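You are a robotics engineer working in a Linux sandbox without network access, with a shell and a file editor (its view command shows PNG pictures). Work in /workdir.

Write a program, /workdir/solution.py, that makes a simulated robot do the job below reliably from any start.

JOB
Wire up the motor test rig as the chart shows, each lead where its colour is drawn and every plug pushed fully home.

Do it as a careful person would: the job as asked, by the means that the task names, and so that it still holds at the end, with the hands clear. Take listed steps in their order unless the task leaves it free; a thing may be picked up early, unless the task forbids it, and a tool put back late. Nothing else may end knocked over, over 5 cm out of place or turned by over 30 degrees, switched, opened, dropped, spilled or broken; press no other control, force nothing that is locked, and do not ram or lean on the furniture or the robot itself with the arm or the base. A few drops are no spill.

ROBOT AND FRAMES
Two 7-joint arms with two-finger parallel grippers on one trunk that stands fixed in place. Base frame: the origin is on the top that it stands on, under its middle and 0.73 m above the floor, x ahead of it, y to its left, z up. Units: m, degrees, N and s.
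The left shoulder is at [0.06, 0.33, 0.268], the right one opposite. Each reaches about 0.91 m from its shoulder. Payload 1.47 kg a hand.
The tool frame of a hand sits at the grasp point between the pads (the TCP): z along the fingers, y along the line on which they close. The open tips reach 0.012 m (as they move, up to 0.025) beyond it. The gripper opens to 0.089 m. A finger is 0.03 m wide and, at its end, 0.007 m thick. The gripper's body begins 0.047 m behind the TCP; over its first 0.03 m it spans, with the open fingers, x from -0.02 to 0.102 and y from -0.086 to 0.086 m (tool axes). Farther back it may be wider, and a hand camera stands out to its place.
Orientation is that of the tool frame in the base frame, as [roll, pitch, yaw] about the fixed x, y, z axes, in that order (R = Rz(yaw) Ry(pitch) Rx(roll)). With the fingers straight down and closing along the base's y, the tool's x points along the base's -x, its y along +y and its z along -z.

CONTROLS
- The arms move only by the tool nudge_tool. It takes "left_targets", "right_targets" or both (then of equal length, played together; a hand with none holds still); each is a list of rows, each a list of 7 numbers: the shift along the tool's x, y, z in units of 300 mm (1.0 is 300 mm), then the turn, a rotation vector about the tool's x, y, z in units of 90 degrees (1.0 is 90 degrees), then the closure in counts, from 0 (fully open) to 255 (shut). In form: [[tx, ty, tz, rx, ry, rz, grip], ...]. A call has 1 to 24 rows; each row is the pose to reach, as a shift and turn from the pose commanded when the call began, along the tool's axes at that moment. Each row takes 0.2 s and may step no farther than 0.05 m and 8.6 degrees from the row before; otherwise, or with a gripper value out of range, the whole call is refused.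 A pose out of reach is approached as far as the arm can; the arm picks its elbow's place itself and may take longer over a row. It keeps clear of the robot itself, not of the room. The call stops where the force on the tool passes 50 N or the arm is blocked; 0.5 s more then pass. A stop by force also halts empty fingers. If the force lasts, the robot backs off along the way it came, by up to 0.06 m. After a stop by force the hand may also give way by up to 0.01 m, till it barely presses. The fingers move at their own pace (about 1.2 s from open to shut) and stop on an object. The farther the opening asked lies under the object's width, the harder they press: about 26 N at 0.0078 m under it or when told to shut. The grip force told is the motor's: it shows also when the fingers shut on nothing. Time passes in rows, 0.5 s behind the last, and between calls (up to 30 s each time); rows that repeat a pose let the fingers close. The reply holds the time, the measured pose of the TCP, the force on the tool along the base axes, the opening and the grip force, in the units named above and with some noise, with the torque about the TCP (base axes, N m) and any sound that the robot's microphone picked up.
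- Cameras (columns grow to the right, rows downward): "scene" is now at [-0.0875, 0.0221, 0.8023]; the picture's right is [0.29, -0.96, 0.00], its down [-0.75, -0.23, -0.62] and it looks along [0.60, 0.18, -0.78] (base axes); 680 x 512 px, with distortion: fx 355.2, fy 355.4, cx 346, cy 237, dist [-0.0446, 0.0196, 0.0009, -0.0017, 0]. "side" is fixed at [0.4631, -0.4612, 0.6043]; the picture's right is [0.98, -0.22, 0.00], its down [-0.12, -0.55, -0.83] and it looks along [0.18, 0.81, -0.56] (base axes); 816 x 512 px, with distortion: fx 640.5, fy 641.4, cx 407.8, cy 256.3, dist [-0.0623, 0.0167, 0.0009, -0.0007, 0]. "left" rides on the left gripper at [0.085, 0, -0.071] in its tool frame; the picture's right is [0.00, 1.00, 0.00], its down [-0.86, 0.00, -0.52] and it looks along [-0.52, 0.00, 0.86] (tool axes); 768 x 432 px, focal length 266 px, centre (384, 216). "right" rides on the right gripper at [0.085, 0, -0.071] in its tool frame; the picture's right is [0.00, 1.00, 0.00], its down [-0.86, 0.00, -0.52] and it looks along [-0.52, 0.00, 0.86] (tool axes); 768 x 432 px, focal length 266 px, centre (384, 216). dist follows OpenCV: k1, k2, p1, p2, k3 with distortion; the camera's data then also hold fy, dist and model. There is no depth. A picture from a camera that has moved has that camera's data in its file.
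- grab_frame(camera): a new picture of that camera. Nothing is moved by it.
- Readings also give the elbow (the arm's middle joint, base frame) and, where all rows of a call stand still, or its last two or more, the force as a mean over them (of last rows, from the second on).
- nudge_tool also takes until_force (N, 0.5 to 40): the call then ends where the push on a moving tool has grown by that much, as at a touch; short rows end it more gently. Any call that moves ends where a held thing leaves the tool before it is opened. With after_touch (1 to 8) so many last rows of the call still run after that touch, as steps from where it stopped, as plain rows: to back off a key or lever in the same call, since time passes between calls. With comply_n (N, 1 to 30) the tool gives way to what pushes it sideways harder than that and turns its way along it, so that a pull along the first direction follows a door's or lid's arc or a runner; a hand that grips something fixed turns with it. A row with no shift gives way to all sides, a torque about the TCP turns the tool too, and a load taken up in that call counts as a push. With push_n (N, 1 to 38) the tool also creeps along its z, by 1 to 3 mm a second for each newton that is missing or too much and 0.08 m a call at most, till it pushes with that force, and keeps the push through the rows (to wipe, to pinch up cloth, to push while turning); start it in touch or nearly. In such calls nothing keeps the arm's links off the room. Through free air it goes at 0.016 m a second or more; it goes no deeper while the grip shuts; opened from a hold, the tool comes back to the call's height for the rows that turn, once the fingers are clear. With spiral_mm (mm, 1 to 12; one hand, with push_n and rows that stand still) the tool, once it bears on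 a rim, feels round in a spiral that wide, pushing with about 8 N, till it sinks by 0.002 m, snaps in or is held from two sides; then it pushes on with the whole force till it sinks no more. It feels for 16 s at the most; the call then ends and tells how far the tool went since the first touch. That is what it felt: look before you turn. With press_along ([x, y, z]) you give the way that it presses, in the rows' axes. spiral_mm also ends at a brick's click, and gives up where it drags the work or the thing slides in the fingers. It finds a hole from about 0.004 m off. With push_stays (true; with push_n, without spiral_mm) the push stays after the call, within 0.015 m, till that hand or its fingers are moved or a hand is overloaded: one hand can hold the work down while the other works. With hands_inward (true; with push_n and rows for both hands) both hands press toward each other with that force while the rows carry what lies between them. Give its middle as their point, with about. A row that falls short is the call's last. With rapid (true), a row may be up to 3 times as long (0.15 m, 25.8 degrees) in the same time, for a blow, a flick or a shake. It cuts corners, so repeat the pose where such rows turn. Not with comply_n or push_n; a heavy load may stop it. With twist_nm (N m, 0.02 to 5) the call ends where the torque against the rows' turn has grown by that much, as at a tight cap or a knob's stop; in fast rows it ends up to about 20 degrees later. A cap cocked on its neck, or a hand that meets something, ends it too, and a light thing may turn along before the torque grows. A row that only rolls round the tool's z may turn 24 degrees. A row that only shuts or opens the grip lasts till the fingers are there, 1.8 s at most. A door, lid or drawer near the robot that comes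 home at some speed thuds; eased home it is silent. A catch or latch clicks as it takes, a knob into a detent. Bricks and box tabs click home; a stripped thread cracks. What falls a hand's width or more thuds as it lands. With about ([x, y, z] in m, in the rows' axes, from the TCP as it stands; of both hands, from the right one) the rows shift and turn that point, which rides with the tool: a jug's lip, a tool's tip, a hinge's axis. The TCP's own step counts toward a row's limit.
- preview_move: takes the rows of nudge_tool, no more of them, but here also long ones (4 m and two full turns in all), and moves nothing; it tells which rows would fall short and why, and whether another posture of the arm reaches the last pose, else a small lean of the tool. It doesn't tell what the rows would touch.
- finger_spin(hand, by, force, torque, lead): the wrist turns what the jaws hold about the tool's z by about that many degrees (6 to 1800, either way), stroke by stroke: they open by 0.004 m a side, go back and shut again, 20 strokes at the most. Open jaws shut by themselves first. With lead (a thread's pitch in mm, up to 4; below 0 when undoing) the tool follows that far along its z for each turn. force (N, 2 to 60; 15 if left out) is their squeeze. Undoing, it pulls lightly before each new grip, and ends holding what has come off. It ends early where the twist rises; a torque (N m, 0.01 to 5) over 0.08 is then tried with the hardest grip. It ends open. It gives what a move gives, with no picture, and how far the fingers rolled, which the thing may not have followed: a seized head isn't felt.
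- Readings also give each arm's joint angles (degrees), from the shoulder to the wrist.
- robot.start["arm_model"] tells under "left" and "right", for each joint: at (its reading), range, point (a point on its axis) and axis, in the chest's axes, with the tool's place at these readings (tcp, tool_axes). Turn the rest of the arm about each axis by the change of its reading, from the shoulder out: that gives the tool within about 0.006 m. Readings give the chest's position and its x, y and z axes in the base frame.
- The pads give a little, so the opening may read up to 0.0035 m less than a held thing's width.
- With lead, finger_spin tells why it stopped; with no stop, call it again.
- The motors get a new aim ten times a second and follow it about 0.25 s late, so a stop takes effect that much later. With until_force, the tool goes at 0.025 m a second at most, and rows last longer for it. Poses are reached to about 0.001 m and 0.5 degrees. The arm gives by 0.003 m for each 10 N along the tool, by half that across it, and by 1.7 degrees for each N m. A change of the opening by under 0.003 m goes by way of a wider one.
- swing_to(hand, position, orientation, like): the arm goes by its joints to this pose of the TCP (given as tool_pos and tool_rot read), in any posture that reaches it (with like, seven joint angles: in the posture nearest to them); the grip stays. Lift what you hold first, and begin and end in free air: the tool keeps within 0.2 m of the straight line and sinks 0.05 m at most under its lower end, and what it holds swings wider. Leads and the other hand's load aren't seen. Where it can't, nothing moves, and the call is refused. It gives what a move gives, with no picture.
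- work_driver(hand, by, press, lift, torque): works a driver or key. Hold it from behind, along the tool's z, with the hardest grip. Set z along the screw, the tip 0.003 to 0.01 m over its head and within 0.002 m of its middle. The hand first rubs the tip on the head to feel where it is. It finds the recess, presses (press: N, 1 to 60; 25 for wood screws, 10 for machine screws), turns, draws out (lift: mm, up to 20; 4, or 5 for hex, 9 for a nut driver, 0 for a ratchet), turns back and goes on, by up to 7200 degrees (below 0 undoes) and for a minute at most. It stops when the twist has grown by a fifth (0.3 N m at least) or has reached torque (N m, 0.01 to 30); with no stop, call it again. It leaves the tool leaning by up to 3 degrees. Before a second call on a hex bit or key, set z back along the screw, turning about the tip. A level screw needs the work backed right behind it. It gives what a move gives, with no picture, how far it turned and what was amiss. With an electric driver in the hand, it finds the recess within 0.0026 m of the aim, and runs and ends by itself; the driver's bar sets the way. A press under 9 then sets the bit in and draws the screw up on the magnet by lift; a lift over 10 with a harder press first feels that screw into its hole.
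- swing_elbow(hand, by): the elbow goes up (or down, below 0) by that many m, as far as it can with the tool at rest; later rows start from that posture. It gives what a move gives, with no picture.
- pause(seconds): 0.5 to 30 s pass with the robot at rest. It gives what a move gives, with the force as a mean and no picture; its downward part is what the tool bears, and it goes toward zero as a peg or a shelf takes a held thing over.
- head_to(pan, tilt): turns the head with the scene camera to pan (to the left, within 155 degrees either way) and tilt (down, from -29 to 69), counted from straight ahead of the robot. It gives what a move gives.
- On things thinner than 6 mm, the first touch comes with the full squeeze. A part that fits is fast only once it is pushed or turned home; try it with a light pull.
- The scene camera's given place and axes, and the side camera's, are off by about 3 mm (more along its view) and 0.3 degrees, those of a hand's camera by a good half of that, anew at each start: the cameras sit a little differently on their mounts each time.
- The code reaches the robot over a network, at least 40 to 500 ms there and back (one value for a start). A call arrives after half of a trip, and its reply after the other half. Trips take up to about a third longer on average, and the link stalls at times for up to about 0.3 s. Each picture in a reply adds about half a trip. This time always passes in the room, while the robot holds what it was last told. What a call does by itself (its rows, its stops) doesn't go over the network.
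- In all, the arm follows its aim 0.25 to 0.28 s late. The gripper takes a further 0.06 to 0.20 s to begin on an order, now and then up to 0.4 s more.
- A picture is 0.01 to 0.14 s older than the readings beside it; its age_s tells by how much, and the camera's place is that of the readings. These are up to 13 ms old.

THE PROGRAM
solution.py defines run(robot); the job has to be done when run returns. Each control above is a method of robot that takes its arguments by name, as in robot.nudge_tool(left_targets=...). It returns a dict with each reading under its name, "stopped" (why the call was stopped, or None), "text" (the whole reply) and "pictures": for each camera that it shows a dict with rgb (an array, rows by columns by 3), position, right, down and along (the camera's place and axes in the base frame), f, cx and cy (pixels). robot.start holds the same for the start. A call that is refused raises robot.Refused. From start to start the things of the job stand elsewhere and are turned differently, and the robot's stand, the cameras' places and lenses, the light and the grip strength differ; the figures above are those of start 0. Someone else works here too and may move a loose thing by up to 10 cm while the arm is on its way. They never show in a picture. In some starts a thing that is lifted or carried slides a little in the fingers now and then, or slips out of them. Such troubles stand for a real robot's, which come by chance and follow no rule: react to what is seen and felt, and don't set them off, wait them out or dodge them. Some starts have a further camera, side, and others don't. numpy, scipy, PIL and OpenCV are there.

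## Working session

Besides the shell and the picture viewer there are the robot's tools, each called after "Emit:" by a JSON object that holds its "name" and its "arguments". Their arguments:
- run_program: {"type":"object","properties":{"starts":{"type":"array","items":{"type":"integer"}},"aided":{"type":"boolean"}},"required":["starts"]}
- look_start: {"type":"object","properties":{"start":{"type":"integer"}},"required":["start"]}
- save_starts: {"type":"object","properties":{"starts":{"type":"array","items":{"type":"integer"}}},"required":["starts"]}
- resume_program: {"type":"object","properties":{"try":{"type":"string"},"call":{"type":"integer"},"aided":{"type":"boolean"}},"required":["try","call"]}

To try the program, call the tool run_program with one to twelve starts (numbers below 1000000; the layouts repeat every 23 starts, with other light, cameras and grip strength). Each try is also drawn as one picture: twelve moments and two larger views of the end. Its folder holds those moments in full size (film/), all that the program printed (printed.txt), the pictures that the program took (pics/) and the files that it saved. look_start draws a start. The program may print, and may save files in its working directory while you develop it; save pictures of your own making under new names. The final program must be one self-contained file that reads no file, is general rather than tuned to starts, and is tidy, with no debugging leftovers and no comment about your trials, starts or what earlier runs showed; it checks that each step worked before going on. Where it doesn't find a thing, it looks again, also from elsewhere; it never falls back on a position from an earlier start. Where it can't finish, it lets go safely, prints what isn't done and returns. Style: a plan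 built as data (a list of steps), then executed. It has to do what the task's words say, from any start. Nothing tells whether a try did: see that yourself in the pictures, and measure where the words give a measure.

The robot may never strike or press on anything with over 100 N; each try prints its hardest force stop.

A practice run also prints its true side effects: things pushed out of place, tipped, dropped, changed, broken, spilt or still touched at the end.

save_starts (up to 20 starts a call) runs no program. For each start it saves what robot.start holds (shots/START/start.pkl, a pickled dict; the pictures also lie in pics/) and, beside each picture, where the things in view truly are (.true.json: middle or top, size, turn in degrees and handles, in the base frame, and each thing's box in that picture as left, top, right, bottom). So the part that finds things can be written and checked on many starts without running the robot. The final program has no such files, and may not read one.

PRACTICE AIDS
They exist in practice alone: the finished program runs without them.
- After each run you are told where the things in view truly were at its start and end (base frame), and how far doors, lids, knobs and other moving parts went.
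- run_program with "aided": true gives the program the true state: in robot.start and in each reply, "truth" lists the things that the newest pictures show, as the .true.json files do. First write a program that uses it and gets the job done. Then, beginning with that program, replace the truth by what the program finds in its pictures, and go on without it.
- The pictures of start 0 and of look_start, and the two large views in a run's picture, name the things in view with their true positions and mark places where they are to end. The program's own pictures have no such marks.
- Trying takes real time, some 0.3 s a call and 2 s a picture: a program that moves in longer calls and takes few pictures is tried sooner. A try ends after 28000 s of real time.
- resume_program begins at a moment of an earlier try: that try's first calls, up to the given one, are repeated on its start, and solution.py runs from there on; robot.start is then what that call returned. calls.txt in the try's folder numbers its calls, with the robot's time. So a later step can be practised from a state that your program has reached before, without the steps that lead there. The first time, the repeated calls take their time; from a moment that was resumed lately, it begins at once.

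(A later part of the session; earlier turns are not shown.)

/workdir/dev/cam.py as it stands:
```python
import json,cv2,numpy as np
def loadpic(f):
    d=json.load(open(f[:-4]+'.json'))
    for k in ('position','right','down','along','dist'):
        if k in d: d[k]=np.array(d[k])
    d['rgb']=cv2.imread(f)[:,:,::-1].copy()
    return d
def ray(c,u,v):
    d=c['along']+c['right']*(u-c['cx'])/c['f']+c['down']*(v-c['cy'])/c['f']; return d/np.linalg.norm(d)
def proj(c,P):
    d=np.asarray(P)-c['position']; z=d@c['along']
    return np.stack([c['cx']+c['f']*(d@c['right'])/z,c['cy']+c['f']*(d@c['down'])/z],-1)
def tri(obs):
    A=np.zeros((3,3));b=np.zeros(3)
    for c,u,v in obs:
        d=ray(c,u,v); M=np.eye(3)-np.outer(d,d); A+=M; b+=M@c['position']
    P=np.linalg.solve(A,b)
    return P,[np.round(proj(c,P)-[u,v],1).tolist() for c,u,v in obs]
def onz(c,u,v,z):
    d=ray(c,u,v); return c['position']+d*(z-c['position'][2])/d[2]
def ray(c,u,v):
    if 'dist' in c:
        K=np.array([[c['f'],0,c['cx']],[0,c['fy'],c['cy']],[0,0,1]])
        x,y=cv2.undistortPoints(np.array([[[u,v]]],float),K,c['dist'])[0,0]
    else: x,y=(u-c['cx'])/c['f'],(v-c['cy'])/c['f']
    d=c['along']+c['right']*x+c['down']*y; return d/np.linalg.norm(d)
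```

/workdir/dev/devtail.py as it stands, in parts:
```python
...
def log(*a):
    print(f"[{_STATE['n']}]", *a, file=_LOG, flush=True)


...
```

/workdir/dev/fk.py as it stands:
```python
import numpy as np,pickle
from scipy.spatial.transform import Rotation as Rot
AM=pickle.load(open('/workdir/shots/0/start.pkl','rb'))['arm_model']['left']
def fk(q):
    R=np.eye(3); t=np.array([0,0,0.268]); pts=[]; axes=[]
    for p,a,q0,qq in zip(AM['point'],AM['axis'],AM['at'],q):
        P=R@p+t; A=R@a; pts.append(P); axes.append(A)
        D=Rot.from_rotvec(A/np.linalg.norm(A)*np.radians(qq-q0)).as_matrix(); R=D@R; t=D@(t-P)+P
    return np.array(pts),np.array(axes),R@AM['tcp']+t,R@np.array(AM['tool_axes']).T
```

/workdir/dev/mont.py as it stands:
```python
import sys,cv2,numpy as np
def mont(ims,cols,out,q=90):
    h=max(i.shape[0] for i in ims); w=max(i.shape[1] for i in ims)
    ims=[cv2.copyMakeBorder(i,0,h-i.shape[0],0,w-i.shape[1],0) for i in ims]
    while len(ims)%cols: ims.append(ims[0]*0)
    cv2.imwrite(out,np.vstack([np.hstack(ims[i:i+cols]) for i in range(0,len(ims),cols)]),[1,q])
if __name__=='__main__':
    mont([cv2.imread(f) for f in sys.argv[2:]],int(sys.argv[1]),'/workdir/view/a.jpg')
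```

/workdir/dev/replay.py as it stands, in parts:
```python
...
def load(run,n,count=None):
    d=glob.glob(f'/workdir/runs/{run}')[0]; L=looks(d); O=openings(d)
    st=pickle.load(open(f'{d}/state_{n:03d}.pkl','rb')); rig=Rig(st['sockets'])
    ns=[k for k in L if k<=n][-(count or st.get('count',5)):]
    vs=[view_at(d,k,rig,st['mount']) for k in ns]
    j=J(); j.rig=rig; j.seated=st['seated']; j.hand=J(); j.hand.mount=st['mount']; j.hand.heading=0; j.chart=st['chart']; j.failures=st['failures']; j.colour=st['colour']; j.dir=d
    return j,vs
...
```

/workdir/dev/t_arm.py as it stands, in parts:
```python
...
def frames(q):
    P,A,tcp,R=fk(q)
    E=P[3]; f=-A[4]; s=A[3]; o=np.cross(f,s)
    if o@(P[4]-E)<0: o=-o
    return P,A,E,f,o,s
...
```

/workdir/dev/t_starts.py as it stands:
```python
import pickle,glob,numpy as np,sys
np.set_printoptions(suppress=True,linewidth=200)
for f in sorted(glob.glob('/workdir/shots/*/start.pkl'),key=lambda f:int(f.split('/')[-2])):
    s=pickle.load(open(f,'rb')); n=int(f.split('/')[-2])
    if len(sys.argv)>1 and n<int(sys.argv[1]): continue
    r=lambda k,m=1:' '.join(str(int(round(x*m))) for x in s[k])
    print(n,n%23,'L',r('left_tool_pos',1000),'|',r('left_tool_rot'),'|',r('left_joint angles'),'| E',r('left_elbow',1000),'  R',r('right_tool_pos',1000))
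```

Emit:
{"name": "save_starts", "arguments": {"starts": [1038,1039,1040,1041,1042,1043,1044,1045,1046,1047,1048,1049,1050,1051,1052,1053,1054,1055,1056,1057]}}

```text
shots/1038: start.pkl, pics/000_scene.true.json, pics/000_right.true.json, pics/000_left.true.json, pics/000_side.true.json
shots/1039: start.pkl, pics/000_scene.true.json, pics/000_right.true.json, pics/000_left.true.json, pics/000_side.true.json
shots/1040: start.pkl, pics/000_scene.true.json, pics/000_right.true.json, pics/000_left.true.json, pics/000_side.true.json
shots/1041: start.pkl, pics/000_scene.true.json, pics/000_right.true.json, pics/000_left.true.json, pics/000_side.true.json
shots/1042: start.pkl, pics/000_scene.true.json, pics/000_right.true.json, pics/000_left.true.json, pics/000_side.true.json
shots/1043: start.pkl, pics/000_scene.true.json, pics/000_right.true.json, pics/000_left.true.json, pics/000_side.true.json
shots/1044: start.pkl, pics/000_scene.true.json, pics/000_right.true.json, pics/000_left.true.json, pics/000_side.true.json
shots/1045: start.pkl, pics/000_scene.true.json, pics/000_right.true.json, pics/000_left.true.json, pics/000_side.true.json
shots/1046: start.pkl, pics/000_scene.true.json, pics/000_right.true.json, pics/000_left.true.json, pics/000_side.true.json
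shots/1047: start.pkl, pics/000_scene.true.json, pics/000_right.true.json, pics/000_left.true.json, pics/000_side.true.json
shots/1048: start.pkl, pics/000_scene.true.json, pics/000_right.true.json, pics/000_left.true.json, pics/000_side.true.json
shots/1049: start.pkl, pics/000_scene.true.json, pics/000_right.true.json, pics/000_left.true.json, pics/000_side.true.json
shots/1050: start.pkl, pics/000_scene.true.json, pics/000_right.true.json, pics/000_left.true.json, pics/000_side.true.json
shots/1051: start.pkl, pics/000_scene.true.json, pics/000_right.true.json, pics/000_left.true.json, pics/000_side.true.json
shots/1052: start.pkl, pics/000_scene.true.json, pics/000_right.true.json, pics/000_left.true.json, pics/000_side.true.json
shots/1053: start.pkl, pics/000_scene.true.json, pics/000_right.true.json, pics/000_left.true.json, pics/000_side.true.json
shots/1054: start.pkl, pics/000_scene.true.json, pics/000_right.true.json, pics/000_left.true.json, pics/000_side.true.json
shots/1055: start.pkl, pics/000_scene.true.json, pics/000_right.true.json, pics/000_left.true.json, pics/000_side.true.json
shots/1056: start.pkl, pics/000_scene.true.json, pics/000_right.true.json, pics/000_left.true.json, pics/000_side.true.json
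shots/1057: start.pkl, pics/000_scene.true.json, pics/000_right.true.json, pics/000_left.true.json, pics/000_side.true.json
```

```bash
cd /workdir && python3 dev/t_starts.py 1018 | cut -c1-110; cat > dev/t_arm3.py <<'EOF'
import sys; sys.path.insert(0,'/workdir/dev')
import numpy as np,glob,re
from t_arm import frames
S=[(0,0,0.065,0.04),(0.09,0.0775,0.07,0.044),(0.085,0.0775,0,0.043)]
def dist(q,n0=-0.204,z0=0.665):
    P,A,E,f,o,s=frames(list(q)+[0,0,0])
    C=np.array([E+a*f+b*o+d*s for a,b,d,r in S]); r=np.array([x[3] for x in S])
    dn=(C[:,0]-C[:,1])/2**.5-n0; dz=z0-C[:,2]
    return (np.where((dn>0)&(dz>0),np.hypot(dn,dz),np.maximum(dn,dz))-r).min()
for f in sorted(glob.glob(f'runs/{sys.argv[1]}_*/log.txt')):
    rows=[]
    for l in open(f):
        m=re.match(r'\s+\.(\d+) t\S+ unz \[(.*?)\] h(\S+) J \[(.*?)\]',l)
        if m and int(m[1])>3:
            q=[float(x) for x in m[4].split()]; rows.append((round(dist(q),3),int(m[1]),q))
    rows.sort(); print(f,rows[:3],'minJ1',min(r[2][0] for r in rows))
EOF
python3 dev/t_arm3.py 030
```

```text
1018 6 L 202 704 342 | 180 0 180 | -143 -33 55 112 27 88 86 | E 194 281 532   R 462 21 332
1019 7 L 402 398 282 | -180 0 180 | -49 -30 31 132 15 75 154 | E 10 234 544   R 387 60 337
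1020 8 L 369 386 308 | -180 0 180 | -36 -35 20 133 11 80 158 | E -30 244 540   R 462 -11 349
1021 9 L 328 326 376 | 180 0 180 | 46 -47 -26 125 -19 98 -155 | E -48 478 501   R 463 -7 308
1022 10 L 362 455 314 | -180 0 180 | -30 -30 6 130 3 79 154 | E -25 274 550   R 463 13 342
1023 11 L 390 509 279 | -180 0 -180 | -40 -20 10 128 4 72 148 | E 26 287 560   R 390 36 281
1024 12 L 363 416 319 | -180 0 180 | -49 -36 24 131 14 83 149 | E -15 218 530   R 317 45 372
1025 13 L 423 441 351 | -180 0 -180 | -62 -24 35 116 14 85 150 | E 47 242 550   R 463 0 313
1026 14 L 426 478 286 | -180 0 -180 | -62 -20 34 124 12 73 148 | E 60 263 557   R 461 41 338
1027 15 L 164 605 354 | -180 0 180 | -98 -38 19 128 12 89 97 | E 98 190 529   R 463 6 306
1028 16 L 301 410 312 | 180 0 180 | -61 -53 27 139 21 91 136 | E -19 140 482   R 463 11 270
1029 17 L 362 452 360 | -180 0 180 | -65 -35 29 122 16 90 140 | E 24 201 534   R 462 24 351
1030 18 L 164 605 375 | 180 0 180 | -98 -37 18 123 11 92 98 | E 95 197 533   R 463 0 375
1031 19 L 382 508 327 | 180 0 -180 | -82 -31 41 121 20 84 132 | E 84 208 542   R 388 56 352
1032 20 L 311 343 376 | 180 0 180 | -53 -52 26 127 21 101 148 | E -44 157 488   R 390 41 304
1033 21 L 447 448 375 | 180 0 -180 | -77 -22 47 107 16 89 148 | E 80 245 551   R 463 -11 351
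1034 22 L 385 400 293 | -180 0 180 | -45 -32 26 133 14 78 154 | E -7 229 541   R 459 57 267
1035 0 L 409 367 279 | -180 0 180 | -41 -29 29 132 14 74 161 | E 0 245 545   R 459 56 267
1036 1 L 445 477 298 | 180 0 -180 | 69 -50 -63 116 -43 92 -164 | E 29 539 476   R 388 54 358
1037 2 L 294 404 348 | -180 0 180 | -57 -51 22 134 17 96 139 | E -30 152 488   R 463 2 344
1038 3 L 370 453 360 | 180 0 -180 | -78 -39 38 120 23 92 134 | E 60 177 517   R 463 1 269
1039 4 L 361 392 345 | 180 0 -180 | -50 -38 26 127 16 88 151 | E -13 201 528   R 317 47 370
1040 5 L 407 393 272 | -180 0 180 | -58 -33 39 132 21 75 150 | E 21 207 536   R 391 28 359
1041 6 L 319 392 318 | 180 0 -180 | -51 -48 24 137 18 88 145 | E -40 172 500   R 391 27 338
1042 7 L 305 420 281 | -180 0 180 | -52 -48 22 144 17 82 141 | E -41 170 497   R 389 40 303
1043 8 L 346 346 364 | -180 0 180 | -51 -45 29 126 20 95 152 | E -30 179 507   R 462 31 286
1044 9 L 299 417 302 | 180 0 -180 | -52 -50 21 141 16 87 141 | E -43 165 495   R 463 -10 347
1045 10 L 202 705 363 | 180 0 180 | -141 -30 54 109 24 90 89 | E 181 286 536   R 463 0 287
1046 11 L 388 367 326 | 180 0 -180 | -44 -34 28 127 15 84 158 | E -15 225 539   R 462 21 286
1047 12 L 366 389 326 | 180 0 -180 | -22 -33 8 130 5 82 164 | E -44 276 542   R 388 55 299
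1048 13 L 402 499 268 | 180 0 180 | -38 -19 10 129 4 70 151 | E 31 294 564   R 463 8 283
1049 14 L 349 493 371 | -180 0 180 | -81 -37 35 119 20 93 129 | E 68 186 529   R 461 43 274
1050 15 L 393 494 282 | 180 0 -180 | -64 -25 32 128 13 74 142 | E 47 239 555   R 462 16 343
1051 16 L 329 406 340 | -180 0 -180 | -63 -47 29 131 21 92 139 | E -2 155 500   R 317 49 375
1052 17 L 379 490 363 | -180 0 -180 | -75 -30 35 117 17 89 136 | E 63 217 542   R 463 -3 269
1053 18 L 390 474 293 | 180 0 -180 | -63 -28 32 128 15 76 142 | E 39 229 549   R 390 31 311
1054 19 L 164 605 335 | 180 0 180 | -105 -41 24 131 16 88 93 | E 124 183 520   R 462 -13 310
1055 20 L 335 416 376 | -180 0 -180 | -54 -40 23 124 15 94 145 | E -10 194 526   R 391 24 366
1056 21 L 323 332 369 | -180 0 180 | -51 -50 28 127 21 99 152 | E -46 162 492   R 388 51 292
1057 22 L 443 463 287 | 180 0 -180 | -70 -20 44 122 15 74 148 | E 73 257 558   R 505 4 310
runs/030_start51/log.txt [(np.float64(0.048), 4, [-23.0, -10.0, 27.0, 120.0]), (np.float64(0.048), 5, [-23.0, -10.0, 27.0, 120.0]), (np.float64(0.053), 436, [-52.0, -12.0, 48.0, 145.0])] minJ1 -52.0
runs/030_start58/log.txt [(np.float64(0.009), 5, [29.0, -20.0, -10.0, 120.0]), (np.float64(0.21), 6, [112.0, -83.0, -49.0, 110.0]), (np.float64(0.215), 4, [112.0, -84.0, -49.0, 110.0])] minJ1 29.0
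runs/030_start59/log.txt [(np.float64(0.05), 4, [-24.0, -9.0, 28.0, 119.0]), (np.float64(0.05), 5, [-24.0, -9.0, 28.0, 119.0]), (np.float64(0.053), 20, [-10.0, -16.0, 35.0, 147.0])] minJ1 -44.0
runs/030_start60/log.txt [(np.float64(0.053), 4, [-40.0, -12.0, 43.0, 119.0]), (np.float64(0.053), 5, [-40.0, -12.0, 43.0, 119.0]), (np.float64(0.054), 145, [-13.0, -15.0, 30.0, 144.0])] minJ1 -45.0
runs/030_start61/log.txt [(np.float64(0.049), 4, [-17.0, -9.0, 22.0, 120.0]), (np.float64(0.053), 221, [-17.0, -15.0, 34.0, 145.0]), (np.float64(0.053), 222, [-17.0, -15.0, 34.0, 145.0])] minJ1 -48.0
runs/030_start62/log.txt [(np.float64(0.005), 5, [-28.0, -30.0, 12.0, 129.0]), (np.float64(0.01), 4, [30.0, -20.0, -10.0, 120.0]), (np.float64(0.01), 6, [-32.0, -38.0, 9.0, 130.0])] minJ1 -52.0
runs/030_start63/log.txt [(np.float64(0.05), 4, [-18.0, -9.0, 23.0, 120.0]), (np.float64(0.053), 19, [-8.0, -15.0, 33.0, 147.0]), (np.float64(0.053), 20, [-8.0, -15.0, 33.0, 147.0])] minJ1 -47.0
runs/030_start64/log.txt [(np.float64(0.048), 4, [-23.0, -10.0, 27.0, 120.0]), (np.float64(0.048), 5, [-23.0, -10.0, 27.0, 120.0]), (np.float64(0.053), 20, [-10.0, -15.0, 34.0, 146.0])] minJ1 -45.0
runs/030_start65/log.txt [(np.float64(0.044), 4, [-12.0, -9.0, 16.0, 120.0]), (np.float64(0.054), 18, [-2.0, -14.0, 27.0, 147.0]), (np.float64(0.054), 19, [-2.0, -14.0, 27.0, 147.0])] minJ1 -47.0
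runs/030_start66/log.txt [(np.float64(0.053), 328, [-50.0, -12.0, 47.0, 145.0]), (np.float64(0.053), 329, [-50.0, -12.0, 47.0, 145.0]), (np.float64(0.053), 392, [2.0, -14.0, 34.0, 156.0])] minJ1 -53.0
runs/030_start67/log.txt [(np.float64(0.053), 4, [-32.0, -10.0, 35.0, 120.0]), (np.float64(0.053), 5, [-32.0, -10.0, 35.0, 120.0]), (np.float64(0.054), 21, [-6.0, -15.0, 31.0, 147.0])] minJ1 -47.0
runs/030_start69/log.txt [(np.float64(0.053), 21, [-2.0, -18.0, 35.0, 149.0]), (np.float64(0.053), 22, [-2.0, -18.0, 35.0, 149.0]), (np.float64(0.054), 4, [-35.0, -10.0, 38.0, 119.0])] minJ1 -55.0
```

```bash
cd /workdir && python3 dev/mont.py 2 shots/1018/pics/000_scene.png shots/1018/pics/000_side.png shots/1045/pics/000_scene.png shots/1045/pics/000_side.png; python3 - <<'EOF'
import json,glob,numpy as np
seen={}
for d in sorted(glob.glob('/workdir/shots/*'),key=lambda f:int(f.split('/')[-1])):
    n=int(d.split('/')[-1])
    t=json.load(open(d+'/pics/000_scene.true.json'))
    t=t['things'] if isinstance(t,dict) else t
    for x in t:
        if 'chart' in x['name'] and (n%23 not in seen or n in (1018,1045)):
            seen[n%23]=1
            c=np.array(x['centre']); print(n,n%23,round((c[0]+c[1])/2**.5,3),round((c[0]-c[1])/2**.5,3),{k:v for k,v in x.items() if k not in('box','name')})
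EOF
```

```text
0 0 0.595 -0.118 {'centre': [0.337, 0.504, 0.133], 'size': [0.42, 0.183, 0.265], 'yaw': 46.0, 'tilt': 0, 'foot_top_z': [0.0, 0.265]}
1 1 0.604 -0.133 {'centre': [0.333, 0.521, 0.133], 'size': [0.42, 0.183, 0.265], 'yaw': 51.0, 'tilt': 0, 'foot_top_z': [0.0, 0.265]}
2 2 0.572 -0.101 {'centre': [0.333, 0.476, 0.133], 'size': [0.42, 0.183, 0.265], 'yaw': 47.0, 'tilt': 0, 'foot_top_z': [0.0, 0.265]}
3 3 0.568 -0.124 {'centre': [0.314, 0.489, 0.133], 'size': [0.42, 0.183, 0.265], 'yaw': 37.0, 'tilt': 0, 'foot_top_z': [0.0, 0.265]}
4 4 0.586 -0.142 {'centre': [0.314, 0.515, 0.133], 'size': [0.42, 0.183, 0.265], 'yaw': 51.0, 'tilt': 0, 'foot_top_z': [0.0, 0.265]}
5 5 0.567 -0.119 {'centre': [0.317, 0.485, 0.133], 'size': [0.42, 0.183, 0.265], 'yaw': 44.0, 'tilt': 0, 'foot_top_z': [0.0, 0.265]}
6 6 0.646 -0.115 {'centre': [0.375, 0.538, 0.133], 'size': [0.42, 0.183, 0.265], 'yaw': 47.0, 'tilt': 0, 'foot_top_z': [0.0, 0.265]}
7 7 0.663 -0.11 {'centre': [0.391, 0.547, 0.133], 'size': [0.42, 0.183, 0.265], 'yaw': 45.0, 'tilt': 0, 'foot_top_z': [0.0, 0.265]}
8 8 0.634 -0.137 {'centre': [0.351, 0.545, 0.133], 'size': [0.42, 0.183, 0.265], 'yaw': 47.0, 'tilt': 0, 'foot_top_z': [0.0, 0.265]}
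9 9 0.596 -0.136 {'centre': [0.325, 0.518, 0.133], 'size': [0.42, 0.183, 0.265], 'yaw': 50.0, 'tilt': 0, 'foot_top_z': [0.0, 0.265]}
10 10 0.628 -0.106 {'centre': [0.369, 0.519, 0.133], 'size': [0.42, 0.183, 0.265], 'yaw': 50.0, 'tilt': 0, 'foot_top_z': [0.0, 0.265]}
11 11 0.593 -0.104 {'centre': [0.346, 0.493, 0.133], 'size': [0.42, 0.183, 0.265], 'yaw': 45.0, 'tilt': 0, 'foot_top_z': [0.0, 0.265]}
12 12 0.618 -0.109 {'centre': [0.36, 0.514, 0.133], 'size': [0.42, 0.183, 0.265], 'yaw': 40.0, 'tilt': 0, 'foot_top_z': [0.0, 0.265]}
13 13 0.611 -0.095 {'centre': [0.365, 0.499, 0.133], 'size': [0.42, 0.183, 0.265], 'yaw': 46.0, 'tilt': 0, 'foot_top_z': [0.0, 0.265]}
14 14 0.61 -0.145 {'centre': [0.329, 0.534, 0.133], 'size': [0.42, 0.183, 0.265], 'yaw': 61.0, 'tilt': 0, 'foot_top_z': [0.0, 0.265]}
15 15 0.602 -0.125 {'centre': [0.337, 0.514, 0.133], 'size': [0.42, 0.183, 0.265], 'yaw': 36.0, 'tilt': 0, 'foot_top_z': [0.0, 0.265]}
16 16 0.575 -0.149 {'centre': [0.301, 0.512, 0.133], 'size': [0.42, 0.183, 0.265], 'yaw': 43.0, 'tilt': 0, 'foot_top_z': [0.0, 0.265]}
17 17 0.679 -0.109 {'centre': [0.403, 0.557, 0.133], 'size': [0.42, 0.183, 0.265], 'yaw': 43.0, 'tilt': 0, 'foot_top_z': [0.0, 0.265]}
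18 18 0.583 -0.134 {'centre': [0.317, 0.507, 0.133], 'size': [0.42, 0.183, 0.265], 'yaw': 32.0, 'tilt': 0, 'foot_top_z': [0.0, 0.265]}
19 19 0.627 -0.121 {'centre': [0.358, 0.529, 0.133], 'size': [0.42, 0.183, 0.265], 'yaw': 38.0, 'tilt': 0, 'foot_top_z': [0.0, 0.265]}
20 20 0.608 -0.12 {'centre': [0.345, 0.515, 0.133], 'size': [0.42, 0.183, 0.265], 'yaw': 38.0, 'tilt': 0, 'foot_top_z': [0.0, 0.265]}
21 21 0.663 -0.118 {'centre': [0.385, 0.552, 0.133], 'size': [0.42, 0.183, 0.265], 'yaw': 48.0, 'tilt': 0, 'foot_top_z': [0.0, 0.265]}
22 22 0.643 -0.121 {'centre': [0.369, 0.54, 0.133], 'size': [0.42, 0.183, 0.265], 'yaw': 47.0, 'tilt': 0, 'foot_top_z': [0.0, 0.265]}
1018 6 0.646 -0.115 {'centre': [0.375, 0.538, 0.133], 'size': [0.42, 0.183, 0.265], 'yaw': 47.0, 'tilt': 0, 'foot_top_z': [0.0, 0.265]}
1045 10 0.628 -0.106 {'centre': [0.369, 0.519, 0.133], 'size': [0.42, 0.183, 0.265], 'yaw': 50.0, 'tilt': 0, 'foot_top_z': [0.0, 0.265]}
```

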